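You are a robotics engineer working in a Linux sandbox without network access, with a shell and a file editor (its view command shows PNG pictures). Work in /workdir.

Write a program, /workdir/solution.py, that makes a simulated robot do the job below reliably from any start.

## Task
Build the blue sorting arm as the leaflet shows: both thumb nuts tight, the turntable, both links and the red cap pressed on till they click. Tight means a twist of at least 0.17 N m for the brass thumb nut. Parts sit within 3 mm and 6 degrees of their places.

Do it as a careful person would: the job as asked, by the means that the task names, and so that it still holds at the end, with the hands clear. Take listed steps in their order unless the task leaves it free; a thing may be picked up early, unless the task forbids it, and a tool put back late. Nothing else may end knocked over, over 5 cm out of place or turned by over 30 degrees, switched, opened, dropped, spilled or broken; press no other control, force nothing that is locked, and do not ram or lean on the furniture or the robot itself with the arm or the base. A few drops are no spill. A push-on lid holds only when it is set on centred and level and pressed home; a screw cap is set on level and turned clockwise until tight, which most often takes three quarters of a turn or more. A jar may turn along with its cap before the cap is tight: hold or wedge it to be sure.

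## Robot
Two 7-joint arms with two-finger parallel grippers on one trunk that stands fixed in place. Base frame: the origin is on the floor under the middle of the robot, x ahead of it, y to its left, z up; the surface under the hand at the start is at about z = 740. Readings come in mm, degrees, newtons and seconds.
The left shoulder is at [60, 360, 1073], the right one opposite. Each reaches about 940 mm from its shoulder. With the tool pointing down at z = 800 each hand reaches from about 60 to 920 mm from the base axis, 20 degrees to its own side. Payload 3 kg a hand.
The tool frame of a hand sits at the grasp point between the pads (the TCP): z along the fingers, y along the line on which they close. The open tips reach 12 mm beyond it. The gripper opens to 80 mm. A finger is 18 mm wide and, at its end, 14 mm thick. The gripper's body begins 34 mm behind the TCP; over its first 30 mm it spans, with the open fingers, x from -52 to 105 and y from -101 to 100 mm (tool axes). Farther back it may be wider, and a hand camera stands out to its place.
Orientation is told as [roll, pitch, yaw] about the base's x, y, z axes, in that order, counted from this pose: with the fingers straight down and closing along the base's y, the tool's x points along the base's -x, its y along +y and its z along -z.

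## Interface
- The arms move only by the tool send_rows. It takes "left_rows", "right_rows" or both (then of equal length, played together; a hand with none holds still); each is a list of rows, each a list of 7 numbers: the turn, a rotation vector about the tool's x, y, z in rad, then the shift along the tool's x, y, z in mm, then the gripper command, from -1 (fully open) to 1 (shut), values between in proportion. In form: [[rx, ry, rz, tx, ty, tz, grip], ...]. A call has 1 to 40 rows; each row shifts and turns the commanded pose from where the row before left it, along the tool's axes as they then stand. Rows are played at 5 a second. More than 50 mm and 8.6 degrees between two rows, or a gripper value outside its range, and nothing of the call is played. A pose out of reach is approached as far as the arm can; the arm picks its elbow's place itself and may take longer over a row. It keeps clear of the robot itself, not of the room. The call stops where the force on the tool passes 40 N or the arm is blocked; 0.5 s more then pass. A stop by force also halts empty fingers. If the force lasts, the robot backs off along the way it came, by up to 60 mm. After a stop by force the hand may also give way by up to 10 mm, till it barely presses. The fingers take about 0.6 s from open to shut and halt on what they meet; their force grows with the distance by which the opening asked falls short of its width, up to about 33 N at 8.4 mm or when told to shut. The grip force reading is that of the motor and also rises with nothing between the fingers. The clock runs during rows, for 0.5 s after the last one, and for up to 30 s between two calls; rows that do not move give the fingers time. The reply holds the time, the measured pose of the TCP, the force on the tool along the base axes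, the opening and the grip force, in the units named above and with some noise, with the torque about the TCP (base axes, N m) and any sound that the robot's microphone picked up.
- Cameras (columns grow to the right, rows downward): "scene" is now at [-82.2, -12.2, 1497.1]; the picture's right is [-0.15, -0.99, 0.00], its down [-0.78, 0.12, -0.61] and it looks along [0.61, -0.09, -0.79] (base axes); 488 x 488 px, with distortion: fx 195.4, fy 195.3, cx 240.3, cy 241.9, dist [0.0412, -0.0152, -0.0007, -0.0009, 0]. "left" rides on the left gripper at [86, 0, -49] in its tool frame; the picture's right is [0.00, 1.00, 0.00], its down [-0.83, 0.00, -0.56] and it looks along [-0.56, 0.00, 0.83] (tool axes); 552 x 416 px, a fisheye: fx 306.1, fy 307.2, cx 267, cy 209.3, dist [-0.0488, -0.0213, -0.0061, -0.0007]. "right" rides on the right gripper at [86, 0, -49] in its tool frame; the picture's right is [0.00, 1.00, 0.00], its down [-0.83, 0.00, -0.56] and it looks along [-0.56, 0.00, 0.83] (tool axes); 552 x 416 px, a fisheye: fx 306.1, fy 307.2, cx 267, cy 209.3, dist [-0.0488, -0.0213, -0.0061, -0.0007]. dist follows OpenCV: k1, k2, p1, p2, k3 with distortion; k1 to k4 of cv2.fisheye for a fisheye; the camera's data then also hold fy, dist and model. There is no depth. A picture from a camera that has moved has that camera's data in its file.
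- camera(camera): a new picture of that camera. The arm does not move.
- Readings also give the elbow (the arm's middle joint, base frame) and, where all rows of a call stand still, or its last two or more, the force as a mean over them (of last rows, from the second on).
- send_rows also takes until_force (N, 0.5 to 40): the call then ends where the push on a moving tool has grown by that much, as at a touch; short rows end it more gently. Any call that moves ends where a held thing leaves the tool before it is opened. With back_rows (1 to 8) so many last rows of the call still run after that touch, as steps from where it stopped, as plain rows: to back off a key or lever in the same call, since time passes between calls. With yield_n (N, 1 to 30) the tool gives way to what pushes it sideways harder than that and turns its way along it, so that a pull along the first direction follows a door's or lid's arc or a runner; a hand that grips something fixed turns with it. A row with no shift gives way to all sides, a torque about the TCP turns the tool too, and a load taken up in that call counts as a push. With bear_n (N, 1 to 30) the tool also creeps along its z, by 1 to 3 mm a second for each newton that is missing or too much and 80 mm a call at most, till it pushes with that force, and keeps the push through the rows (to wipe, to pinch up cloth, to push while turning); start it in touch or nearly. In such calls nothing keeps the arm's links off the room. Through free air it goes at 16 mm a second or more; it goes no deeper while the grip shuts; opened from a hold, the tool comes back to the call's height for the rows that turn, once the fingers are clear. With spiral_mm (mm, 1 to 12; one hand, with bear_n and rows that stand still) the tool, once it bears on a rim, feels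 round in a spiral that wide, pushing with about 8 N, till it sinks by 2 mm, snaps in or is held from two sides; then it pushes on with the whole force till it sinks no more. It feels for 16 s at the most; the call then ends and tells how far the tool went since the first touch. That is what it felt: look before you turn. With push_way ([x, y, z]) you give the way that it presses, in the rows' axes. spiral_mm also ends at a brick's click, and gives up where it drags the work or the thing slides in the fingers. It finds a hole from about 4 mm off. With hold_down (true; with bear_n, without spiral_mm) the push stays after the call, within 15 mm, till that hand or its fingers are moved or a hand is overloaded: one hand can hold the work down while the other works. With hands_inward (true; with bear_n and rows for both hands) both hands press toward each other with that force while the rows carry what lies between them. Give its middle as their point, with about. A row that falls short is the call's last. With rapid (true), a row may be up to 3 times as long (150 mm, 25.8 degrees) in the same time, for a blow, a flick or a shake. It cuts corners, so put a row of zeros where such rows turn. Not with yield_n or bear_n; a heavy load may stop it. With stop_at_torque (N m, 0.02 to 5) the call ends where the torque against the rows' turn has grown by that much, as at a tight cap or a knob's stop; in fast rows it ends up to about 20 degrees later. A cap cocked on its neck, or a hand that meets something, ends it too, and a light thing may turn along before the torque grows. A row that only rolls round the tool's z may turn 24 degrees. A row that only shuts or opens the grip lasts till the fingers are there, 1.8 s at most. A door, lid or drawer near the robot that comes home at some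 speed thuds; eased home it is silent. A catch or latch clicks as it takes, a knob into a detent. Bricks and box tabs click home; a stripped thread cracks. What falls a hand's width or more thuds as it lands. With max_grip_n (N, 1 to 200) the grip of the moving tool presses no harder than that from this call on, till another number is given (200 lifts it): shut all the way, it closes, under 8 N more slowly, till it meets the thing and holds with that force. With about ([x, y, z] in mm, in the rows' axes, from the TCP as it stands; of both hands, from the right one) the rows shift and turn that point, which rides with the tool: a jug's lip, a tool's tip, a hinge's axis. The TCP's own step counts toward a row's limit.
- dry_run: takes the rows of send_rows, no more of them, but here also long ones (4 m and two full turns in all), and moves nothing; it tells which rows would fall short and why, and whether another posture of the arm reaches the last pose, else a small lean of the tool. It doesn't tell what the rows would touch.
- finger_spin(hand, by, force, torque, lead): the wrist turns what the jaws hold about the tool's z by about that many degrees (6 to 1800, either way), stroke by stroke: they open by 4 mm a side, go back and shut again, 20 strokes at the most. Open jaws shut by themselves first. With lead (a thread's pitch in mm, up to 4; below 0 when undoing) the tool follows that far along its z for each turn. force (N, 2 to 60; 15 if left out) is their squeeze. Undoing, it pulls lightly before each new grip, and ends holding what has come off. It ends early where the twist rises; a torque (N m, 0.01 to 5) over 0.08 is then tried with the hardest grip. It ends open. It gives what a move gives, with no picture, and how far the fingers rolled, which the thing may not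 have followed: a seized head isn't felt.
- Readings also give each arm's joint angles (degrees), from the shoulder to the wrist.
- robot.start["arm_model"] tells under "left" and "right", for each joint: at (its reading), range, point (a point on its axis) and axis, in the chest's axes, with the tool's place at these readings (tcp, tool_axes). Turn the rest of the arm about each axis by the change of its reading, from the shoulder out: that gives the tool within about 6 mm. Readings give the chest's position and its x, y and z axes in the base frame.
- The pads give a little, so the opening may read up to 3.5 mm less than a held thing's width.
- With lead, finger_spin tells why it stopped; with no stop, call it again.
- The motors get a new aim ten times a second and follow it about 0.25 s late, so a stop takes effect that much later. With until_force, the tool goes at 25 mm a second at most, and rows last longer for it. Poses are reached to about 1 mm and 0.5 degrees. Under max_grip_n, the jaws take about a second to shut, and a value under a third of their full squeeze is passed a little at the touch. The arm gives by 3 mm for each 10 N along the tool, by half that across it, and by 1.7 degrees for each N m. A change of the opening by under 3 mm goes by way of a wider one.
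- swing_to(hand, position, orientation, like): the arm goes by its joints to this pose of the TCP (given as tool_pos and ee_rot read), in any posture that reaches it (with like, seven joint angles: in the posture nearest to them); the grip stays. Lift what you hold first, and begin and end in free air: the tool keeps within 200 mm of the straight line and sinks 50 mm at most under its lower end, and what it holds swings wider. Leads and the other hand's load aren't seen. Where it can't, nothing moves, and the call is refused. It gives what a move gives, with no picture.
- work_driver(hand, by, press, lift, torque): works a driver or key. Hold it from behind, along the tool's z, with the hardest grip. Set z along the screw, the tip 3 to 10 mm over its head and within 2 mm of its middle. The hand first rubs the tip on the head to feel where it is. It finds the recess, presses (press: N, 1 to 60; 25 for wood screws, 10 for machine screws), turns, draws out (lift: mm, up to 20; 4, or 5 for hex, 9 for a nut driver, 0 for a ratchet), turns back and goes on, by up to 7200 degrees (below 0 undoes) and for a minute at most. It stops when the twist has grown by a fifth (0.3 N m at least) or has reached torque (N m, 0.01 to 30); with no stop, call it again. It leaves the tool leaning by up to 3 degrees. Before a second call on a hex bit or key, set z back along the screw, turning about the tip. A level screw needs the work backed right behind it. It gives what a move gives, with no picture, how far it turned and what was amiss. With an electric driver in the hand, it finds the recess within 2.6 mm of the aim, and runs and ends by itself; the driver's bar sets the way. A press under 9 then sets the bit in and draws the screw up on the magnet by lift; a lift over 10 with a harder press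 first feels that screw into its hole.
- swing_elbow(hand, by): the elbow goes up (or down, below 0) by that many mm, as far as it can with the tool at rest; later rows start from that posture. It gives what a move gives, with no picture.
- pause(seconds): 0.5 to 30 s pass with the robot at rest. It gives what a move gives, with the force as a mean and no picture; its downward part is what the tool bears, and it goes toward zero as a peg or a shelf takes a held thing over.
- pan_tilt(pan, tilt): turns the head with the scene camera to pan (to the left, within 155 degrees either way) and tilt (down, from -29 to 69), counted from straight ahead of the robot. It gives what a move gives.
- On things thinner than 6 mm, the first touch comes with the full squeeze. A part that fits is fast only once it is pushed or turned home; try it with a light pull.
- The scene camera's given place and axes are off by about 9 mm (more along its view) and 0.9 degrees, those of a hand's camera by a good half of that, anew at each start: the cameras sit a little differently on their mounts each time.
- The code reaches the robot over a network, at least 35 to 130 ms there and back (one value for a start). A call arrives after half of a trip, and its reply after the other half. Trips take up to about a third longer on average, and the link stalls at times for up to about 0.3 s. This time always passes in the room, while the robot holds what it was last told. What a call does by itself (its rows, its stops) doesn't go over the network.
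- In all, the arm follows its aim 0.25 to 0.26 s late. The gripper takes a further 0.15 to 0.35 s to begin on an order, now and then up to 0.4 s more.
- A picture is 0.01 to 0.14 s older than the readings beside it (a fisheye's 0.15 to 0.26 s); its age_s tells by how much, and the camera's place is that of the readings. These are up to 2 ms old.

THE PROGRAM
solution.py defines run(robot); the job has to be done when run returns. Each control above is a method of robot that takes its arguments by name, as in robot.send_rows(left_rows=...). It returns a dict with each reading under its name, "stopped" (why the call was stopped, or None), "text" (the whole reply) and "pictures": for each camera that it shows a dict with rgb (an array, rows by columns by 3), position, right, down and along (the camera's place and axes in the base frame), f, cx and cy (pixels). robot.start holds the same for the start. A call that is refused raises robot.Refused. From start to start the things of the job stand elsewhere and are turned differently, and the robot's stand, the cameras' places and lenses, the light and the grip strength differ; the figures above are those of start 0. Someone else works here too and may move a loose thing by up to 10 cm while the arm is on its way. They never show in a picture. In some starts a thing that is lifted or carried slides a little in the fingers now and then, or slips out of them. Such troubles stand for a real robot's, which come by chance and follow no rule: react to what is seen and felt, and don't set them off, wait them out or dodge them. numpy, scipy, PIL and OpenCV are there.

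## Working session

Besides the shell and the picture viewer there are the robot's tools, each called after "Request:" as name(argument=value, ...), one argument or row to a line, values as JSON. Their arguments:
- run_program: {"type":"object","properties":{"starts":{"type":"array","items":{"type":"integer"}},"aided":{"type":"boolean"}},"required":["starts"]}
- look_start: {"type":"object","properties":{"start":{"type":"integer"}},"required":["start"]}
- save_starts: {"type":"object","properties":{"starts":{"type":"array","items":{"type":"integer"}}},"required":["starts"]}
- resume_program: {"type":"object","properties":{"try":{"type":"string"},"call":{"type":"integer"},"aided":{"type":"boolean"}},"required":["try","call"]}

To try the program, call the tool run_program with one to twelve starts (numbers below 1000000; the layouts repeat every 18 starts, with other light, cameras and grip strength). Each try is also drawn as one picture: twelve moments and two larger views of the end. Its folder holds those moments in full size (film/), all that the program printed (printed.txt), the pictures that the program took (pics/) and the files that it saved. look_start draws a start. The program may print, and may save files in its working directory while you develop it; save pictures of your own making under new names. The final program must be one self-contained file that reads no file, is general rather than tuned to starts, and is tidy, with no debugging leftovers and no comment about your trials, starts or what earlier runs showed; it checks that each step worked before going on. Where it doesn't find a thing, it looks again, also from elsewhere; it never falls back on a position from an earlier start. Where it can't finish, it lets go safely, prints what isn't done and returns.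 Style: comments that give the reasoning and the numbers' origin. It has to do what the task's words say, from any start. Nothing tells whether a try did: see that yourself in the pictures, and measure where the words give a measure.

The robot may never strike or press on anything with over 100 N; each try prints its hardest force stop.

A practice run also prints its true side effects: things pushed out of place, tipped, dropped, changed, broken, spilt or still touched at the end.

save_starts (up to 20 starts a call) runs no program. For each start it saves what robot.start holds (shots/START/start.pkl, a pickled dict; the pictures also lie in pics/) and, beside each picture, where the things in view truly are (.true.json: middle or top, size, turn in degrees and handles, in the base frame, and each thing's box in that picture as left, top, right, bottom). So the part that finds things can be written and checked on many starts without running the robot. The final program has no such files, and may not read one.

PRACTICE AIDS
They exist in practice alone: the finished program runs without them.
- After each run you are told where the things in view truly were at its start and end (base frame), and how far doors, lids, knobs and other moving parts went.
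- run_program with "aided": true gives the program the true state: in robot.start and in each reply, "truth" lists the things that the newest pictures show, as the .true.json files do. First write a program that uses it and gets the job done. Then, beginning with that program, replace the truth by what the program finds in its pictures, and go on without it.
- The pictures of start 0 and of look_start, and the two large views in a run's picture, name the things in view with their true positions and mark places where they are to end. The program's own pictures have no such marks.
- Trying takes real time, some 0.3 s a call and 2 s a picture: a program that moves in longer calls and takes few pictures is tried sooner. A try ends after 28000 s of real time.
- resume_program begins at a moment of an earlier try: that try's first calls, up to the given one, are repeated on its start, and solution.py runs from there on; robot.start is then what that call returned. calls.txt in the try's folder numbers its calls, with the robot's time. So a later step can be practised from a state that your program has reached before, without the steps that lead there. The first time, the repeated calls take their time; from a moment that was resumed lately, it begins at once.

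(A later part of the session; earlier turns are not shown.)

```bash
cd /workdir && cat src/00* src/10_geometry.py src/20_kit.py
```

```text
"""Build the blue sorting arm as its leaflet shows.

The hand cameras are first calibrated on the kit's base.  Then each part, in the leaflet's order,
is found and measured by fitting its model to the pictures, carried with a grip that is clear at
both ends, felt into its place, and looked at again.  A part that lies the wrong way up is first
set down the right way; one that slid, fell or did not go home is found and fitted anew.

Lengths are in mm, angles in degrees, forces in N.  A pose is a 4 x 4 matrix in the base frame.
"""
import functools
import itertools
import math

import cv2
import numpy as np
from scipy.spatial import ConvexHull, cKDTree
from scipy.spatial.transform import Rotation


class Trouble(Exception):
    """An attempt has failed; after a fresh look another may succeed."""


# --------------------------------------------------------------------------------------------
# Poses
# --------------------------------------------------------------------------------------------

X, Y, Z = np.eye(3)
SAME = np.eye(4)


def norm(v):
    return np.linalg.norm(v, axis=-1)


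def unit(v):
    v = np.asarray(v, float)
    return v / (norm(v)[..., None] + 1e-12)


def angle(a, b):
    return np.degrees(np.arccos(np.clip((unit(a) * unit(b)).sum(-1), -1, 1)))


def frame(axes=None, place=(0, 0, 0)):
    pose = np.eye(4)
    if axes is not None:
        pose[:3, :3] = axes
    pose[:3, 3] = place
    return pose


def shift(*place):
    return frame(None, place if len(place) == 3 else place[0])


def spin(axis, degrees, about=(0, 0, 0)):
    axes = Rotation.from_rotvec(unit(axis) * math.radians(degrees)).as_matrix()
    return frame(axes, about - axes @ about)


def align(a, b, about=(0, 0, 0)):
    """The smallest turn that takes direction a to b."""
    axis = np.cross(unit(a), unit(b))
    if norm(axis) < 1e-6:
        axis = np.cross(a, X if abs(unit(a)[0]) < 0.9 else Y)
    return spin(axis, angle(a, b), about)


def inv(pose):
    return frame(pose[:3, :3].T, -pose[:3, :3].T @ pose[:3, 3])


def apply(pose, points):
    return np.asarray(points) @ pose[:3, :3].T + pose[:3, 3]


def twist(v):
    """Pose from a shift and a rotation vector (rad); untwist is the reverse."""
    return frame(Rotation.from_rotvec(v[3:]).as_matrix(), v[:3])


def untwist(pose):
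    return np.r_[pose[:3, 3], Rotation.from_matrix(pose[:3, :3]).as_rotvec()]


def apart(a, b, point=(0, 0, 0)):
    """Distance (of a point that rides with them) and angle between two poses."""
    cosine = (np.trace(a[:3, :3].T @ b[:3, :3]) - 1) / 2
    return norm(apply(a, point) - apply(b, point)), math.degrees(math.acos(np.clip(cosine, -1, 1)))


def between(a, b, step, turn=8.0):
    """Poses on the straight way from a to b, without a, at most step mm and turn degrees apart."""
    way = untwist(inv(a) @ b)
    count = max(1, math.ceil(max(norm(way[:3]) / step, math.degrees(norm(way[3:])) / turn)))
    return [a @ twist(way * k / count) for k in range(1, count + 1)]


# --------------------------------------------------------------------------------------------
# Shapes: unions of convex prisms with holes
# --------------------------------------------------------------------------------------------

class Solid:
    """A convex body between two outlines.  Paint only adds edges and colour to a face."""

    def __init__(self, low, high, colour=None, holes=(), smooth=False, paint=False):
        self.low, self.high, self.colour = low, high, colour
        self.holes, self.smooth, self.paint = holes, smooth, paint
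        self.corners = np.vstack([low, high])
        end = np.cross(low[1] - low[0], low[2] - low[1])
        normals = unit(np.vstack([np.cross(np.roll(low, -1, 0) - low, high - low), end, end]))
        on = np.vstack([low, low[:1], high[:1]])
        normals *= np.sign(((on - self.corners.mean(0)) * normals).sum(1))[:, None]
        self.planes = np.c_[normals, (normals * on).sum(1)]

    def edges(self, step):
        """Points along the edges, each with the edge's direction."""
        found = [np.zeros((0, 6))]
        if self.smooth:
            for ring in (self.low, self.high):
                middle = ring.mean(0)
                u, v = ring[0] - middle, ring[len(ring) // 4] - middle
                count = max(8, round(2 * math.pi * norm(u) / step))
                a = (np.arange(count)[:, None] + 0.5) * 2 * math.pi / count
                found.append(np.c_[middle + u * np.cos(a) + v * np.sin(a),
                                   unit(v * np.cos(a) - u * np.sin(a))])
            return np.vstack(found)
        ends = np.vstack([np.roll(self.low, -1, 0), np.roll(self.high, -1, 0), self.high])
        for a, b in zip(np.vstack([self.low, self.high, self.low]), ends):
            count = max(round(norm(b - a) / step), int(norm(b - a) > 2.2))
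            along = (np.arange(count)[:, None] + 0.5) / max(count, 1)
            found.append(np.c_[a + (b - a) * along, np.tile(unit(b - a), (count, 1))])
        return np.vstack(found)

    def outline(self):
        """Corners, with points between them on long edges, which a fisheye bends."""
        return np.vstack([self.corners, self.edges(15.0)[:, :3]])

    def skin(self, step):
        """Points on all faces and edges."""
        def spread(a, b):
            count = math.ceil(np.max(norm(b - a)) / step) + 1
            return np.linspace(a, b, count).reshape(-1, 3)

        rims = [spread(ring, np.roll(ring, -1, 0)) for ring in (self.low, self.high)]
        return np.vstack([spread(*rims)] + [spread(rim, rim.mean(0) + 0 * rim) for rim in rims])


def prism(outline, start, end, axis='z', colour=None, **more):
    """An outline drawn out along an axis: (x, y) along z, (x, z) along y."""
    order = {'z': [0, 1, 2], 'y': [0, 2, 1]}[axis]
    low, high = (np.c_[outline, np.full(len(outline), float(h))][:, order] for h in (start, end))
    return Solid(low, high, colour, **more)


def box(xs, ys, zs, colour=None, **more):
    """Each extent is a pair of limits, or a width about zero."""
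    (x0, x1), (y0, y1), zs = (sorted(v) if np.ndim(v) else (-v / 2, v / 2) for v in (xs, ys, zs))
    return prism([(x0, y0), (x1, y0), (x1, y1), (x0, y1)], *zs, 'z', colour, **more)


def rod(diameter, start, end, colour=None, at=(0, 0), axis='z', **more):
    a = np.linspace(0, 2 * math.pi, 24 if diameter > 12 else 12, endpoint=False)
    ring = np.c_[np.cos(a), np.sin(a)] * diameter / 2 + at
    return prism(ring, start, end, axis, colour, smooth=True, **more)


def around(middle, width):
    return middle - width / 2, middle + width / 2


def thin(points, cell):
    """One point of each cell of a grid."""
    return points[np.unique(np.round(points / cell).astype(int), axis=0, return_index=True)[1]]


class Shape:
    """Solids together, with what the cameras and the collision tests need of them.

    step: the spacing of points on its edges.  contrast: the slope, in grey levels a pixel, from
    which an edge counts in full; grain makes slopes of up to 3.
    """

    def __init__(self, solids, step=2.0, contrast=10):
        self.solids, self.step, self.contrast = solids, step, contrast
        self.bodies = [s for s in solids if not s.paint]
        self.holes = [(i, hole) for i, body in enumerate(self.bodies) for hole in body.holes]
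        every = self.bodies + [hole for _, hole in self.holes]
        self.planes = np.vstack([s.planes for s in every])
        self.first = np.cumsum([0] + [len(s.planes) for s in every])[:-1]
        self.sign = np.where(np.arange(len(self.planes)) < sum(len(s.planes) for s in self.bodies), 1, -1)
        self.corners = np.vstack([s.corners for s in self.bodies])
        self.low, self.high = self.corners.min(0), self.corners.max(0)
        self.middle = (self.low + self.high) / 2
        self.radius = norm(self.corners - self.middle).max()

    def inside(self, points):
        within = np.maximum.reduceat(points @ self.planes[:, :3].T - self.planes[:, 3], self.first, 1) < 1e-6
        for j, (i, _) in enumerate(self.holes, len(self.bodies)):
            within[:, i] &= ~within[:, j]
        return within[:, :len(self.bodies)].any(1)

    def hides(self, points, eye, slack=0.2):
        """Which points the shape hides from the eye; slack keeps it from hiding its own skin."""
        gap = self.planes[:, 3] - slack * self.sign - points @ self.planes[:, :3].T
        rate = (eye - points) @ self.planes[:, :3].T + 1e-9
        cut = gap / rate
        enter = np.maximum(np.maximum.reduceat(np.where(rate < 0, cut, -1e9), self.first, 1), 0)
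        leave = np.minimum(np.minimum.reduceat(np.where(rate > 0, cut, 1e9), self.first, 1), 1)
        hit = enter < leave
        for j, (i, _) in enumerate(self.holes, len(self.bodies)):
            hit[:, i] &= (enter[:, j] > enter[:, i]) | (leave[:, j] < leave[:, i])
        return hit[:, :len(self.bodies)].any(1)

    def edges(self):
        """True edges only: a small ring round a seam between flush solids lies just half inside."""
        found = []
        a = np.arange(24)[:, None] * math.pi / 12 + 0.1
        for solid in self.solids + [hole for _, hole in self.holes]:
            edge = solid.edges(self.step)
            u = unit(np.cross(edge[:, 3:], (0.31, 0.53, 0.79)))[:, None]
            ring = edge[:, None, :3] + 0.45 * (u * np.cos(a) + np.cross(edge[:, None, 3:], u) * np.sin(a))
            count = self.inside(ring.reshape(-1, 3)).reshape(-1, 24).sum(1)
            found.append(edge[solid.paint | ((count % 24 > 0) & (abs(count - 12) > 1))])
        return np.vstack(found)

    def shafts(self):
        """Points along the axes of the round bodies, with direction and radius."""
        found = [np.zeros((0, 7))]
        for body in self.bodies:
            if body.smooth:
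                a, b = body.low.mean(0), body.high.mean(0)
                count = max(1, round(norm(b - a) / self.step))
                points = a + (b - a) * (np.arange(count)[:, None] + 0.5) / count
                found.append(np.c_[points, np.tile([*unit(b - a), norm(body.low[0] - a)], (count, 1))])
        return np.vstack(found)

    def lines(self, eye):
        """The edges, and the outlines of the round bodies as seen from the eye."""
        middle, axis, radius = self.shafts[:, :3], self.shafts[:, 3:6], self.shafts[:, 6:]
        out = eye - middle
        out -= axis * (out * axis).sum(1, keepdims=True)
        near = np.minimum(radius / (norm(out)[:, None] + 1e-9), 1)
        side = np.cross(axis, unit(out)) * np.sqrt(1 - near ** 2)
        return np.vstack([self.edges] + [np.c_[middle + radius * (unit(out) * near + k * side), axis]
                                         for k in (1, -1)])

    def aspects(self):
        """Directions all round the shape; for each, 64 of the lines seen from there, and their full count."""
        k = np.arange(200) + 0.5
        ways = np.c_[np.sqrt(1 - (k / 100 - 1) ** 2)[:, None] * np.c_[np.cos(2.4 * k), np.sin(2.4 * k)], k / 100 - 1]
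        seen = [lines[~self.hides(lines[:, :3], eye)]
                for eye in self.middle + ways * (200 + self.radius) for lines in [self.lines(eye)]]
        return (ways, np.array([s[np.linspace(0, len(s) - 1, 64).astype(int)] for s in seen]),
                np.array([len(s) for s in seen]))

    def cloud(self):
        """Points on the surface, dense along the edges, for collision tests.  Slabs add edges only."""
        faces = [thin(s.skin(3.0), 5.0) for s in self.bodies if np.sort(np.ptp(s.corners, axis=0))[1] < 100]
        edges = [s.edges(2.5)[:, :3] for s in self.bodies]
        return thin(np.vstack([self.corners] + edges + faces), 1.6)
# --------------------------------------------------------------------------------------------
# The kit.  Sizes were measured in close pictures of the parts.  Each part is drawn as it stands
# in the finished arm, with its origin underneath: x runs from the rest post to the large servo,
# y along the two studs.
# --------------------------------------------------------------------------------------------

TABLE = 740.0   # from the task
MAT = 9.0       # thickness of the board on which the kit is laid out
BOTH = (1, -1)

BASE = Shape([box((-130, 60), 150, (0, 8), 'white'),
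              box(around(10, 48.7), 28.6, (8, 21), 'white', holes=[box(around(10, 41), 21.4, (8, 21))]),
              *[rod(13.8, 8, 44, 'white', (0, 56 * k)) for k in BOTH],
              *[rod(6, 44, 60, 'steel', (0, 56 * k)) for k in BOTH],
              rod(11.8, 8, 55, 'white', (-110, 0)),
              rod(27, 55, 65.5, 'white', (-110, 0), holes=[rod(21, 59, 65.5, None, (-110, 0))])], 3.0)


def slotted_rack(x, y, size, slot):
    return box(around(x, size[0]), around(y, size[1]), (0, size[2]), 'wood',
               holes=[box(around(x, slot[0]), around(y, slot[1]), (0, size[2]))])


# The board and its racks, about the place where the base stands on it.
BOARD = Shape([box((-200, 130), 680, (-MAT, 0), 'board')], 10.0)
RACKS = Shape([*[slotted_rack(60, y, (59.5, 16.3, 11.6), (50.7, 7.7)) for y in (300, 245)],
               *[slotted_rack(75, y, (29.2, 17.2, 19.7), (20.8, 8.6)) for y in (185, 135)],
               *[box(around(-155, 50), around(235 + 35 * k, 7.7), (0, 8), 'wood') for k in BOTH],
               box(around(-20, 21.5), around(-235, 36), (0, 8), 'wood'),
               *[box(around(90, 21.5), around(-235 + 38 * k, 8), (0, 65), 'wood',
                     holes=[box(around(90, 8), around(-235 + 38 * k, 8), (58, 65))]) for k in BOTH]], 3.0)

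# The leaflet, about the middle of its foot; it leans back by 30 degrees.
LEAFLET = Shape([box((0, 3), 420, (0, 340), 'white')], 10.0)
LEAFLET_LEAN = spin(Y, 30)


class Kind:
    """A kind of part.

    spins: into how many equal steps its symmetry about z divides a turn (12 stands for round).
    flips: whether it is the same upside down.
    holds: where the pads can take it: (point, closing axis, width, cost).
    """

    def __init__(self, name, colour, solids, holds, spins=1, flips=False, **looks):
        self.name, self.colour, self.holds = name, colour, holds
        self.shape, self.round = Shape(solids, **looks), spins == 12
        overs = [SAME, spin(Y, 180, self.shape.middle)] if flips else [SAME]
        self.alike = np.array([over @ spin(Z, 360 * k / spins) for over in overs for k in range(spins)])

    def centre(self):
        """Centre of gravity; steel weighs about six times as much as the plastics."""
        mass = [ConvexHull(s.corners).volume * (6 if s.colour == 'steel' else 1) for s in self.shape.bodies]
        return np.average([s.corners.mean(0) for s in self.shape.bodies], axis=0, weights=mass)

    def rests(self):
        """The poses in which the part lies still on the plane z = 0, the upright one first."""
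        found = []
        planes = ConvexHull(self.shape.corners).equations
        for down in planes[np.argsort(planes[:, 2]), :3]:
            if self.round:
                down = np.array([math.hypot(*down[:2]), 0, down[2]])
            if any(angle(self.alike[:, :3, :3] @ down, -pose[2, :3]).min() < 12 for pose in found):
                continue
            pose = self.grounded(align(down, -Z))
            if self.footing(pose) > 0.1 * apply(pose, self.centre)[2]:
                found.append(pose)
        return found

    def lies(self):
        """The poses in which it may be found, and their lean: at rest, or propped on an edge, at any yaw."""
        most = min(54, 900 / self.shape.radius)   # the board's edge props a small part more steeply
        leans = [(0, 0), *itertools.product(np.linspace(0, most, round(most / 18) + 1)[1:], range(0, 360, 60))]
        poses = [self.grounded(spin(spin(Z, toward)[:3, 0], lean) @ rest)
                 for rest in self.rests for lean, toward in leans]
        yaws = np.array([spin(Z, yaw) for yaw in range(0, 360, 10)])
        return ((yaws[:, None] @ np.array(poses)).reshape(-1, 4, 4),
                np.tile([lean for lean, _ in leans], len(yaws) * len(self.rests)))

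    def marrow(self):
        """Points inside the solids that have the part's main colour."""
        points = np.random.default_rng(0).uniform(self.shape.low, self.shape.high, (4000, 3))
        return points[Shape([s for s in self.shape.bodies if s.colour == self.colour]).inside(points)][:24]

    def grounded(self, pose):
        """The pose moved so that the centre of gravity is over the origin and the part touches z = 0."""
        centre = apply(pose, self.centre)
        return shift(-centre[0], -centre[1], -apply(pose, self.shape.corners)[:, 2].min()) @ pose

    def footing(self, pose):
        """How far the centre of gravity lies within the footprint of a grounded pose."""
        corners = apply(pose, self.shape.corners)
        feet = corners[corners[:, 2] < 0.5, :2]
        return -ConvexHull(np.vstack([feet + d for d in 0.01 * np.eye(3, 2)])).equations[:, 2].max()

    def nearest(self, pose, to):
        """Of the poses that put the part just where pose does, the one most like another."""
        options = pose @ self.alike
        best = options[np.argmax((options[:, :3, :3] * to[:3, :3]).sum((1, 2)))]
        if self.round:
            turn = best[:3, :3].T @ to[:3, :3]
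            best = best @ spin(Z, math.degrees(math.atan2(turn[1, 0] - turn[0, 1], turn[0, 0] + turn[1, 1])))
        return best


SERVO = Kind('large servo', 'black',
             [box((-10, 30), 20, (0, 36), 'black'), box((-17, 37), 20, (27, 29.5), 'black'),
              rod(11, 36, 41, 'black'), box(6, 6, (41, 47.5), 'brass'),
              *[box((-8, 28), (10 * k, 10.3 * k), (2, 12), 'red', paint=True) for k in BOTH]],
             [((10, 0, 28), Y, 20, 0), ((10, 0, 18), Y, 20, 0.5), ((10, 0, 14), X, 40, 1),
              ((10, 0, 8), X, 40, 1), ((19, 0, 18), Z, 36, 2)])

PLATE = Kind('clamp plate', 'white',
             [box(36, 136, (0, 5), 'white', holes=[rod(14, 0, 5), *[rod(6.7, 0, 5, None, (0, 56 * k)) for k in BOTH]])],
             [((0, 0, 2.5), X, 36, 0), ((0, 20.5, 2.5), X, 36, 0.5), ((0, 40, 2.5), X, 36, 1.5),
              ((8, 25, 2.5), Z, 5, 3)], spins=2, flips=True, step=3.0)

NUT = Kind('thumb nut', 'brass',
           [rod(d, *zs, 'brass', holes=[rod(6.3, *zs)]) for d, zs in ((14.5, (0, 4.6)), (24.5, (4.6, 14.2)))],
           [((0, 0, 9.4), Y, 24.5, 0), ((0, 0, 7), Z, 14.2, 3)], spins=12)

TURNTABLE = Kind('turntable', 'blue',
                 [box(55.7, 84, (0, 6), 'blue', holes=[box(6.5, 6.5, (0, 6))]),
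                  *[box(55.7, around(32 * k, 12.5), (6, 20), 'blue', holes=[box(49, around(32 * k, 5.8), (6, 20))])
                    for k in BOTH]],
                 [((0, 0, 3), X, 56, 0), ((0, 32, 10), X, 56, 3), ((0, 32, 15), Y, 12.8, 3),
                  ((18, 0, 3), Z, 6, 4)], spins=2, step=3.0)

SIDE = Kind('side plate', 'blue',
            [box(48, 5, (0, 17.6), 'blue'), *[box((7 * k, 24 * k), 5, (17.6, 47), 'blue') for k in BOTH],
             *[box((7 * k, 17.8 * k), 5, (47, 57.5), 'blue') for k in BOTH]],
            [((0, 0, 38), X, 48, 0), ((0, 0, 28), X, 48, 0.3), ((15.5, 0, 40), Y, 5, 1.5)], spins=2)

SMALL = Kind('small servo', 'black',
             [box(12.8, (-15.7, 11.2), (0, 28.5), 'black'),
              *[box((6.4 * k, 11.3 * k), (2.9 * j, 5.4 * j), (0, 28.5), 'white') for k in BOTH for j in BOTH],
              rod(11.5, 11.2, 15.3, 'black', (0, 22), 'y'), box(5.7, (15.3, 20.7), around(22, 5.7), 'brass')],
             [((0, -11.5, 20), X, 13, 0), ((0, -11.5, 12), X, 13, 0.5), ((0, 2.5, 22), Y, 36.8, 1.5),
              ((0, 0, 14), X, 23, 2), ((0, -3, 14.3), Z, 28.8, 2)])

BRIDGE = Kind('bridge', 'blue',
              [box(48, 79, (0, 5), 'blue', holes=[box(37, around(32 * k, 6), (0, 5)) for k in BOTH]),
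               box(10, 30, (5, 17), 'blue')],
              [((0, 0, 12), X, 10, 0), ((0, 0, 12), Y, 30, 0.5), ((0, 0, 2.5), X, 48, 1.5),
               ((15, 0, 2.5), Z, 5, 4)], spins=2, step=3.0)

# The link is pressed on at its hole, so a grip costs the more the farther it is from there.
LINK = Kind('link', 'blue',
            [box(18, 6, (0, 71), 'blue', holes=[prism([(-3.4, 5.6), (3.4, 5.6), (3.4, 12.4), (-3.4, 12.4)], -3, 3, 'y')]),
             *[prism([(2.7 * k, 71), (9 * k, 71), (9 * k, 84), (5.7 * k, 84)], -3, 3, 'y', 'blue') for k in BOTH]],
            [*[((0, 0, z), Y, 6, z / 20 - 2) for z in (46, 52, 60)],
             *[((0, 0, z), X, 18, z / 12) for z in (12, 24, 36, 48, 60)]], spins=2)

MAGNET = Kind('electromagnet', 'steel', [rod(20, 0, 20, 'steel'), rod(5, 20, 62.5, 'steel')],
              [((0, 0, 34), Y, 5, 0), ((0, 0, 44), Y, 5, 0.5), ((0, 0, 13), Y, 20, 0)],
              spins=12)

HEAD = Kind('wooden head', 'orange', [box(26, 26, (0, 30), 'orange', holes=[rod(6.2, 0, 30)])],
            [((0, 0, 20), Y, 26, 0), ((0, 0, 14), Y, 26, 0.2), ((4, 0, 15), Z, 30, 3)], spins=4, flips=True)

FOREARM = Kind('forearm', 'blue',
               [box(30, 28, (0, 4.5), 'blue', holes=[rod(6.5, 0, 4.5)]), box((60, 70), 20, (24.5, 32), 'blue'),
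                *[prism([(15, 0), (117, 46), (117, 59), (15, 10)], 10 * k, 14 * k, 'y', 'blue') for k in BOTH],
                rod(4.5, -62, 62, 'steel', (109.7, 52), 'y')],
               [((65, 0, 28.5), Y, 28, 0), ((80, 0, 36), Y, 28, 0.5), ((48, 0, 20.5), Y, 28, 1)], step=3.0)

# The gloss on the cap's dome must not pass for the hole in its underside, hence the high contrast.
CAP = Kind('red cap', 'red', [rod(15.7, 0, 12.7, 'red', holes=[rod(5.5, 0, 10)])],
           [((0, 0, 7), Y, 16, 0), ((0, 0, 7), Z, 14, 3)], spins=12, contrast=26)


class Thing:
    """A shape at a pose; the pose is None while it is not known."""

    def __init__(self, shape, pose=None):
        self.shape, self.pose = shape, pose

    @property
    def middle(self):
        return apply(self.pose, self.shape.middle)


class Part(Thing):
    """One part and how it is fitted.

    place: its pose on the base; rack: its pose on the board as the kit is laid out, if it has one.
    way, lead: the direction in which it goes home, and for how far it is guided on that way.
    mates: the parts that decide where it goes, since they have some play on the base.
    """

    def __init__(self, kind, place, lead, mates=(), rack=None, way=-Z, clicks=False, side=0):
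        super().__init__(kind.shape)
        self.kind, self.place, self.lead, self.mates = kind, place, lead, mates
        self.rack, self.way, self.clicks = rack, way, clicks
        self.name = ('', 'left ', 'right ')[side] + kind.name
        self.fitted, self.last_seen = False, None


def leaflet_steps():
    """The parts in the leaflet's order.  Heights add up from the sizes above."""
    def facing(k):
        return spin(Z, 0 if k > 0 else 180)

    servo = Part(SERVO, shift(0, 0, 8), 13)
    plate = Part(PLATE, shift(0, 0, 44), 17, rack=shift(-155, 235, 8))
    nuts = [Part(NUT, shift(0, 56 * k, 49), 12, side=k) for k in BOTH]
    turntable = Part(TURNTABLE, shift(0, 0, 50), 6, [servo], clicks=True)
    sides = [Part(SIDE, shift(0, 32 * k, 56), 14, [turntable], shift(60, y, 0), side=k)
             for k, y in ((-1, 245), (1, 300))]
    smalls = [Part(SMALL, shift(0, 32 * k, 74) @ facing(k), 40, [side], shift(-20, y, 0) @ facing(k), side=k)
              for k, y, side in zip((-1, 1), (215, 290), sides)]
    bridge = Part(BRIDGE, shift(0, 0, 103), 11, sides)
    links = [Part(LINK, shift(0, 50.5 * k, 87), 6, [small], shift(75, y, 0), -k * Y, True, k)
             for k, y, small in zip((-1, 1), (135, 185), smalls)]
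    magnet = Part(MAGNET, shift(-110, 0, 59), 7)
    head = Part(HEAD, shift(-110, 0, 79), 43, [magnet])
    forearm = Part(FOREARM, shift(-110, 0, 109), 13, [magnet], shift(-20, -235, 8))
    cap = Part(CAP, shift(-110, 0, 113.5), 9, [magnet], clicks=True)
    return [servo, plate, *nuts, turntable, *sides, *smalls, bridge, *links, magnet, head, forearm, cap]cat: 'src/00*': No such file or directory
```

```bash
cd /workdir && cat src/30_arm.py src/40_room.py
```

```text
# --------------------------------------------------------------------------------------------
# The arms
# --------------------------------------------------------------------------------------------

POINTING_DOWN = frame(np.diag([-1.0, 1.0, -1.0]))   # the tool at roll, pitch and yaw zero
WIDEST = 80.0


class Chain:
    """The joints of one arm, to foresee what it can reach and where its links will be."""

    def __init__(self, model, chest):
        self.zero = np.radians(model['at'])
        low, high = np.radians(model['range']).T
        self.middle, self.span = (low + high) / 2, (high - low) / 2
        self.axes = unit(np.array(model['axis']) @ chest[:3, :3].T)
        self.points = apply(chest, model['point'])
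        self.tool = chest @ frame(np.array(model['tool_axes']).T, model['tcp'])
        self.cross = np.cross(np.eye(3), self.axes[:, None])
        self.shoulder = self.points[0]
        self.wrist = apply(inv(self.tool), self.points[6])

    def place(self, joints):
        """Axes and points of the joints, and the tool's pose, for many sets of joint angles."""
        a = (joints - self.zero)[..., None, None]
        turns = np.eye(3) + np.sin(a) * self.cross + (1 - np.cos(a)) * (self.cross @ self.cross)
        axes, points = np.zeros((2, len(joints), 7, 3))
        moved = np.tile(SAME, (len(joints), 1, 1))
        for j in range(7):
            axes[:, j] = moved[:, :3, :3] @ self.axes[j]
            points[:, j] = moved[:, :3, :3] @ self.points[j] + moved[:, :3, 3]
            moved[:, :3, :3] = moved[:, :3, :3] @ turns[:, j]
            moved[:, :3, 3] = points[:, j] - moved[:, :3, :3] @ self.points[j]
        return axes, points, moved @ self.tool

    def solve(self, poses, joints=None):
        """Joint angles for the poses, and how many degrees they keep from the limits (-1: no reach).

        Damped least squares; the spare joint keeps the upper arm untwisted and the joints off their limits.
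        """
        fresh = joints is None
        if fresh:
            joints = self.upright(poses)
        for _ in range(22 if fresh else 10):
            axes, points, tool = self.place(joints)
            turn = Rotation.from_matrix(poses[:, :3, :3] @ tool[:, :3, :3].transpose(0, 2, 1)).as_rotvec()
            miss = np.c_[(poses[:, :3, 3] - tool[:, :3, 3]) / 300, turn]
            rates = np.concatenate([np.cross(axes, tool[:, None, :3, 3] - points) / 300, axes], 2)
            wish = -0.25 * np.clip((joints - self.middle) / self.span, -1.05, 1.05) ** 9 * (np.arange(7) < 6)
            wish[:, 2] -= 0.1 * joints[:, 2]
            left = miss - (wish[:, None] @ rates)[:, 0]
            gram = rates.transpose(0, 2, 1) @ rates + 2e-4 * np.eye(6)
            step = wish + (rates @ np.linalg.solve(gram, left[..., None]))[..., 0]
            joints = joints + step * np.minimum(1, 0.4 / (abs(step).max(1, keepdims=True) + 1e-9))
        if fresh:
            joints = self.middle + (joints - self.middle + math.pi) % (2 * math.pi) - math.pi
        room = np.degrees(self.span - abs(joints - self.middle))
        # The elbow is straight some 21 degrees before its limit; near there the arm loses its reach.
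        room[:, 3] = np.minimum(room[:, 3], np.degrees(joints[:, 3] - self.middle[3] + self.span[3]) - 30)
        return joints, np.where(norm(miss) < 0.01, room.min(1), -1)

    def upright(self, poses):
        """First guesses: the posture of the start, swung toward the wrist and rolled like the tool."""
        def bearing(v):
            return np.arctan2(v[..., 1], v[..., 0])

        joints = np.tile(self.zero, (len(poses), 1))
        wrists = poses[:, :3, :3] @ self.wrist + poses[:, :3, 3]
        swing = bearing(wrists - self.shoulder) - bearing(self.tool[:3, 3] - self.shoulder)
        turn = poses[:, :3, :3] @ self.tool[:3, :3].T
        roll = np.arctan2(turn[:, 1, 0] - turn[:, 0, 1], turn[:, 0, 0] + turn[:, 1, 1])
        joints[:, 0] += swing * np.sign(self.axes[0, 2])
        joints[:, 6] += (roll - swing) * np.sign(self.axes[6, 2])
        return joints

    def balls(self, joints):
        """Centres of balls of radius LINK_RADIUS that cover the links from the gripper to the shoulder."""
        _, points, tool = self.place(joints)
        flange = tool[:, :3, 3] - 125 * tool[:, :3, 2]
        stations = [flange, points[:, 6], points[:, 4], points[:, 3], points[:, 0]]
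        return np.concatenate([np.linspace(a, b, n, endpoint=False, axis=1)
                               for a, b, n in zip(stations, stations[1:], (2, 2, 6, 4))], 1)


LINK_RADIUS = 62.0


@functools.lru_cache(maxsize=256)
def hand_boxes(inner, outer, sweep=0):
    """The gripper as boxes (middles, half sizes) in tool axes; y stands for both sides.

    The fingers cover all openings from inner to outer; sweep draws the hand out backward, to
    cover its way in.  Sizes are from the task, the fingers' bend from a picture.
    """
    a, b = inner / 2, outer / 2
    limits = np.array([[(-9, 9), (a, b + 14), (-11, 12)],
                       [(-9.5, 9.5), (a + 2, b + 22), (-22, -11)],
                       [(-10, 10), (a + 12, b + 27), (-34, -22)],
                       [(-32, 32), (-101, 101), (-100, -34)],
                       [(-52, 0), (-20, 20), (-92, -48)],
                       [(0, 105), (-17, 17), (-100, -34)]], float)
    limits[:, 2, 0] -= sweep
    return limits.mean(2), np.diff(limits)[..., 0] / 2


def hand_corners(boxes):
    corners = boxes[0][:, None] + boxes[1][:, None] * np.array(list(itertools.product(BOTH, repeat=3)))
    return np.vstack([corners.reshape(-1, 3), corners[:3].reshape(-1, 3) * (1, -1, 1)])


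def hand_gap(tools, boxes, points):
    """For each tool pose, how far the nearest of the points stays outside the hand."""
    gaps = np.full(len(tools), 99.0)
    if len(points):
        points = points.T.astype(np.float32)
        for i in range(0, len(tools), 32):
            back = tools[i:i + 32, :3, :3].transpose(0, 2, 1).astype(np.float32)
            local = back @ points - back @ tools[i:i + 32, :3, 3:].astype(np.float32)
            x, y, z = local[:, 0], abs(local[:, 1]), local[:, 2]
            for middle, half in zip(boxes[0].tolist(), boxes[1].tolist()):
                out = np.maximum(np.maximum(abs(x - middle[0]) - half[0], abs(y - middle[1]) - half[1]),
                                 abs(z - middle[2]) - half[2])
                gaps[i:i + 32] = np.minimum(gaps[i:i + 32], out.min(1))
    return gaps


class Arm:
    """One arm with its latest readings, its camera, and the part it holds."""

    def __init__(self, robot, side):
        start = robot.start
        self.robot, self.side = robot, side
        self.chain = Chain(start['arm_model'][side], frame(np.array(start['chest axes']).T, start['chest position']))
        self.part = None     # the part in the fingers
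        self.hold = None     # its pose in tool axes
        self.clicked = False
        self.read(start)
        self.aim = self.pose
        self.asked = self.opening
        self.camera = Camera(start['pictures'][side], self.pose)

    def read(self, reply):
        def value(name):
            return np.array(reply[f'{self.side}_{name}'], float)

        self.pose = frame(Rotation.from_euler('xyz', value('ee_rot'), degrees=True).as_matrix(),
                          value('tool_pos')) @ POINTING_DOWN
        self.joints = np.radians(value('joint angles'))
        self.force = value('mean force' if f'{self.side}_mean force' in reply else 'force')
        self.torque, self.opening = value('ft_torque'), float(value('opening'))
        self.stopped = reply.get('stopped') or ''
        self.clicked |= any(word in str(reply.get('heard')) for word in ('snap', 'click'))

    def rows(self, poses, start):
        grip = float(np.clip(1 - 2 * self.asked / WIDEST, -1, 1))
        steps = [untwist(inv(a) @ b).tolist() for a, b in zip([start, *poses], poses)]
        return [[*step[3:], *step[:3], grip] for step in steps]

    def near(self, pose, distance, turn):
        return all(np.less(apart(self.pose, pose), (distance, turn)))

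    def play(self, poses, **options):
        self.read(self.robot.send_rows(**{self.side + '_rows': self.rows(poses, self.aim)}, **options))
        self.aim = poses[-1]

    def send(self, poses=(), still=2, **options):
        """Go through the poses, then stand still for some rows, since the arm follows late."""
        poses = [*poses] + [poses[-1] if len(poses) else self.aim] * still
        for i in range(0, len(poses), 40):
            self.play(poses[i:i + 40], **options)
            if self.stopped:
                break
        for _ in range(2):
            if not (self.stopped or options or self.near(self.aim, 2.5, 1.5)):
                self.play([self.aim] * 2)
        # The joints stick and slip by about a millimetre round the commanded pose.  Taking
        # half of the miss into the aim removes a steady offset without chasing that scatter.
        if self.stopped or 'bear_n' in options or not self.near(self.aim, 5, 3):
            self.aim = self.pose
        else:
            self.aim = self.aim @ twist(untwist(inv(self.aim) @ self.pose) / 2)
        if self.part and self.opening < 1.5:
            part, self.part = self.part, None
            raise Dropped(part, self.pose @ self.hold)

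    def reaches(self, poses, start=None):
        """Ask the robot whether it can go through the poses."""
        poses = poses[:-1][::math.ceil(len(poses) / 36)] + poses[-1:]
        reply = self.robot.dry_run(**{self.side + '_rows': self.rows(poses, self.aim if start is None else start)})
        return 'every row is in reach' in reply['text']

    def glide(self, pose, step=8.0, **options):
        """A straight move.  The usual 8 mm a row is slow enough for the force stop to keep a bump light."""
        self.send(between(self.aim, pose, step), **options)

    def settle(self, pose, within=0.6, tries=4):
        """Repeat a short move till the scatter of the joints happens to be small."""
        for _ in range(tries):
            if self.near(pose, within, 0.6):
                break
            self.aim = self.pose @ twist(untwist(inv(self.pose) @ self.aim) * 0.4)
            self.glide(pose)

    def open(self, width):
        self.asked = min(width, WIDEST)
        self.send(still=1)


class Dropped(Trouble):
    """The part has left the fingers; it was last at the given pose."""

    def __init__(self, part, pose):
        super().__init__('it slipped out of the fingers')
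        part.pose, part.last_seen = None, apply(pose, part.shape.middle)
# --------------------------------------------------------------------------------------------
# What is known of the room, and ways through it
# --------------------------------------------------------------------------------------------

class Room:
    def __init__(self, arms):
        self.arms = arms
        self.base, self.board, self.racks, self.leaflet = (Thing(s) for s in (BASE, BOARD, RACKS, LEAFLET))
        self.parts = leaflet_steps()

    def other(self, arm):
        return self.arms[arm is self.arms[0]]

    def things(self, but=None):
        """All that stands at a known place."""
        held = [arm.part for arm in self.arms]
        return [t for t in (self.base, self.board, self.racks, self.leaflet, *self.parts)
                if t.pose is not None and t is not but and t not in held]

    def cloud(self, near, reach, but=None):
        """Surface points of the things, as far as they are within reach of any of the near points."""
        points = np.vstack([np.zeros((0, 3))] + [apply(t.pose, t.shape.cloud) for t in self.things(but)])
        return points[np.isfinite(cKDTree(near).query(points, distance_upper_bound=reach)[0])]

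    def lost(self):
        return [part for part in self.parts if part.pose is None]

    def slab_gap(self, points, wary=True):
        """How far points stay from the table, the board, the base's plate and the leaflet.

        While a part's place is not known, all below the top of the tallest part counts as solid.
        """
        gap = points[..., 2] - TABLE - (85 if wary and self.lost() else 0)
        for thing in (self.board, self.base, self.leaflet):
            if thing.pose is not None:
                slab = thing.shape.bodies[0].corners
                local = apply(inv(thing.pose), points) - slab.mean(0)
                gap = np.minimum(gap, (abs(local) - np.ptp(slab, axis=0) / 2).max(-1))
        return gap

    def floor(self, point):
        """Height of the table, board or base's plate under a point."""
        heights = TABLE + np.arange(20, -1, -0.5)
        column = np.c_[np.tile(point[:2], (len(heights), 1)), heights]
        return heights[np.argmax(self.slab_gap(column, False) <= 0.25)]

    def corner_gap(self, tools, corners):
        return self.slab_gap(corners @ tools[..., :3, :3].swapaxes(-1, -2) + tools[..., None, :3, 3]).min(-1)

    def link_gap(self, arm, joints):
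        """How far the links behind the gripper stay from the things and from the other arm."""
        balls = arm.chain.balls(joints)
        gap = self.slab_gap(balls) - LINK_RADIUS
        low = balls[..., 2] < TABLE + 260   # nothing but the leaflet is higher than 180
        if low.any():
            points = self.cloud(balls[low], 120)
            if len(points):
                gap[low] = np.minimum(gap[low], cKDTree(points).query(balls[low])[0] - LINK_RADIUS)
        other = self.other(arm)
        mine, theirs = (np.concatenate([a.chain.balls(q), self.hand_balls(a, q)], 1)
                        for a, q in ((arm, joints), (other, other.joints[None])))
        return np.minimum(gap.min(1), norm(mine[:, :, None] - theirs[0]).min((1, 2)) - 2 * LINK_RADIUS - 15)

    @staticmethod
    def hand_balls(arm, joints):
        tools = arm.chain.place(joints)[2]
        local = np.array([(0, 55, -65), (0, -55, -65), (55, 0, -65), (0, 0, -35)])
        return local @ tools[:, :3, :3].swapaxes(1, 2) + tools[:, None, :3, 3]

    def gaps(self, arm, tools, joints, opening, load=None):
        """Clearance of the whole arm, and of its load (part, pose in tool axes), at each tool pose."""
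        boxes = hand_boxes(0, round(opening))
        points = self.cloud(tools[:, :3, 3] - 30 * tools[:, :3, 2], 175, load and load[0])
        gap = np.minimum.reduce([hand_gap(tools, boxes, points), self.corner_gap(tools, hand_corners(boxes)),
                                 self.link_gap(arm, joints)])
        if load:
            local = apply(load[1], thin(load[0].shape.cloud, 5.0))
            gap = np.minimum(gap, self.corner_gap(tools, local))
            if len(points):
                carried = local @ tools[:, :3, :3].swapaxes(1, 2) + tools[:, None, :3, 3]
                gap = np.minimum(gap, cKDTree(points).query(carried, distance_upper_bound=60)[0].min(1))
        return gap

    def routes(self, arm, start, end, opening, load=None):
        """Clear ways between two tool poses, as row poses: straight, then over ever higher arches."""
        ends, room = arm.chain.solve(np.array([start, end]))
        if room[1] <= 0:
            return
        top = max(start[2, 3], end[2, 3])
        for height in [None] + [top + lift for lift in (0, 30, 70, 120, 190) if top + lift < 1160 or not lift]:
            a, b = (p if height is None else shift(0, 0, height - p[2, 3]) @ p for p in (start, end))
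            # Turning as the joints would, rather than the short way, keeps the wrist within its range.
            count = 2 + int(max(norm(b[:3, 3] - a[:3, 3]) / 11, np.degrees(abs(ends[1] - ends[0])).sum() / 5))
            guesses = np.linspace(*ends, count)
            across = arm.chain.place(guesses)[2]
            across[:, :3, 3] = np.linspace(a[:3, 3], b[:3, 3], count)
            up, down = between(start, a, 11), between(b, end, 11)
            tools = np.array([start, *up, *across[1:], *down])
            guesses = np.vstack([[ends[0]] * (len(up) + 1), guesses[1:], [ends[1]] * len(down)])
            joints, spare = arm.chain.solve(tools, guesses)
            if spare[len(up) + 3:].min(initial=1) <= 0:
                continue
            gap = self.gaps(arm, tools, joints, opening, load)
            # 16 mm of room on the way; near its ends only as much as they have themselves.
            gone = np.cumsum(np.r_[0, norm(np.diff(tools[:, :3, 3], axis=0))])
            wanted = np.minimum(np.minimum(gap[0] - 1 + 0.1 * gone, gap[-1] - 1 + 0.1 * (gone[-1] - gone)), 16)
            if (gap >= wanted).all():
                yield self.paced(tools, gap)

    @staticmethod
    def paced(tools, gap):
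        """Thin a dense way out to rows: long ones in the open, short ones near things."""
        kept = [0]
        for i in range(1, len(tools) - 1):
            distance, turn = apart(tools[kept[-1]], tools[i + 1])
            if distance > np.clip(gap[kept[-1]:i + 3].min(), 12, 46) or turn > 8.2:
                kept.append(i)
        return [tools[i] for i in kept[1:]] + [tools[-1]]

    def travel(self, arm, pose):
        """Take the hand to a pose by a clear way; False where there is none."""
        load = arm.part and (arm.part, arm.hold)
        for way in itertools.islice(self.routes(arm, arm.aim, pose, max(arm.opening, arm.asked), load), 2):
            if arm.reaches(way):
                way = [p for a, b in zip([arm.aim, *way], way) for p in between(a, b, 48, 8.4)]
                arm.send(way)
                if arm.stopped or not arm.near(pose, 20, 6):
                    raise Trouble(f'the {arm.side} hand was stopped on its way ({arm.stopped or "out of reach"})')
                return True
        return False
```

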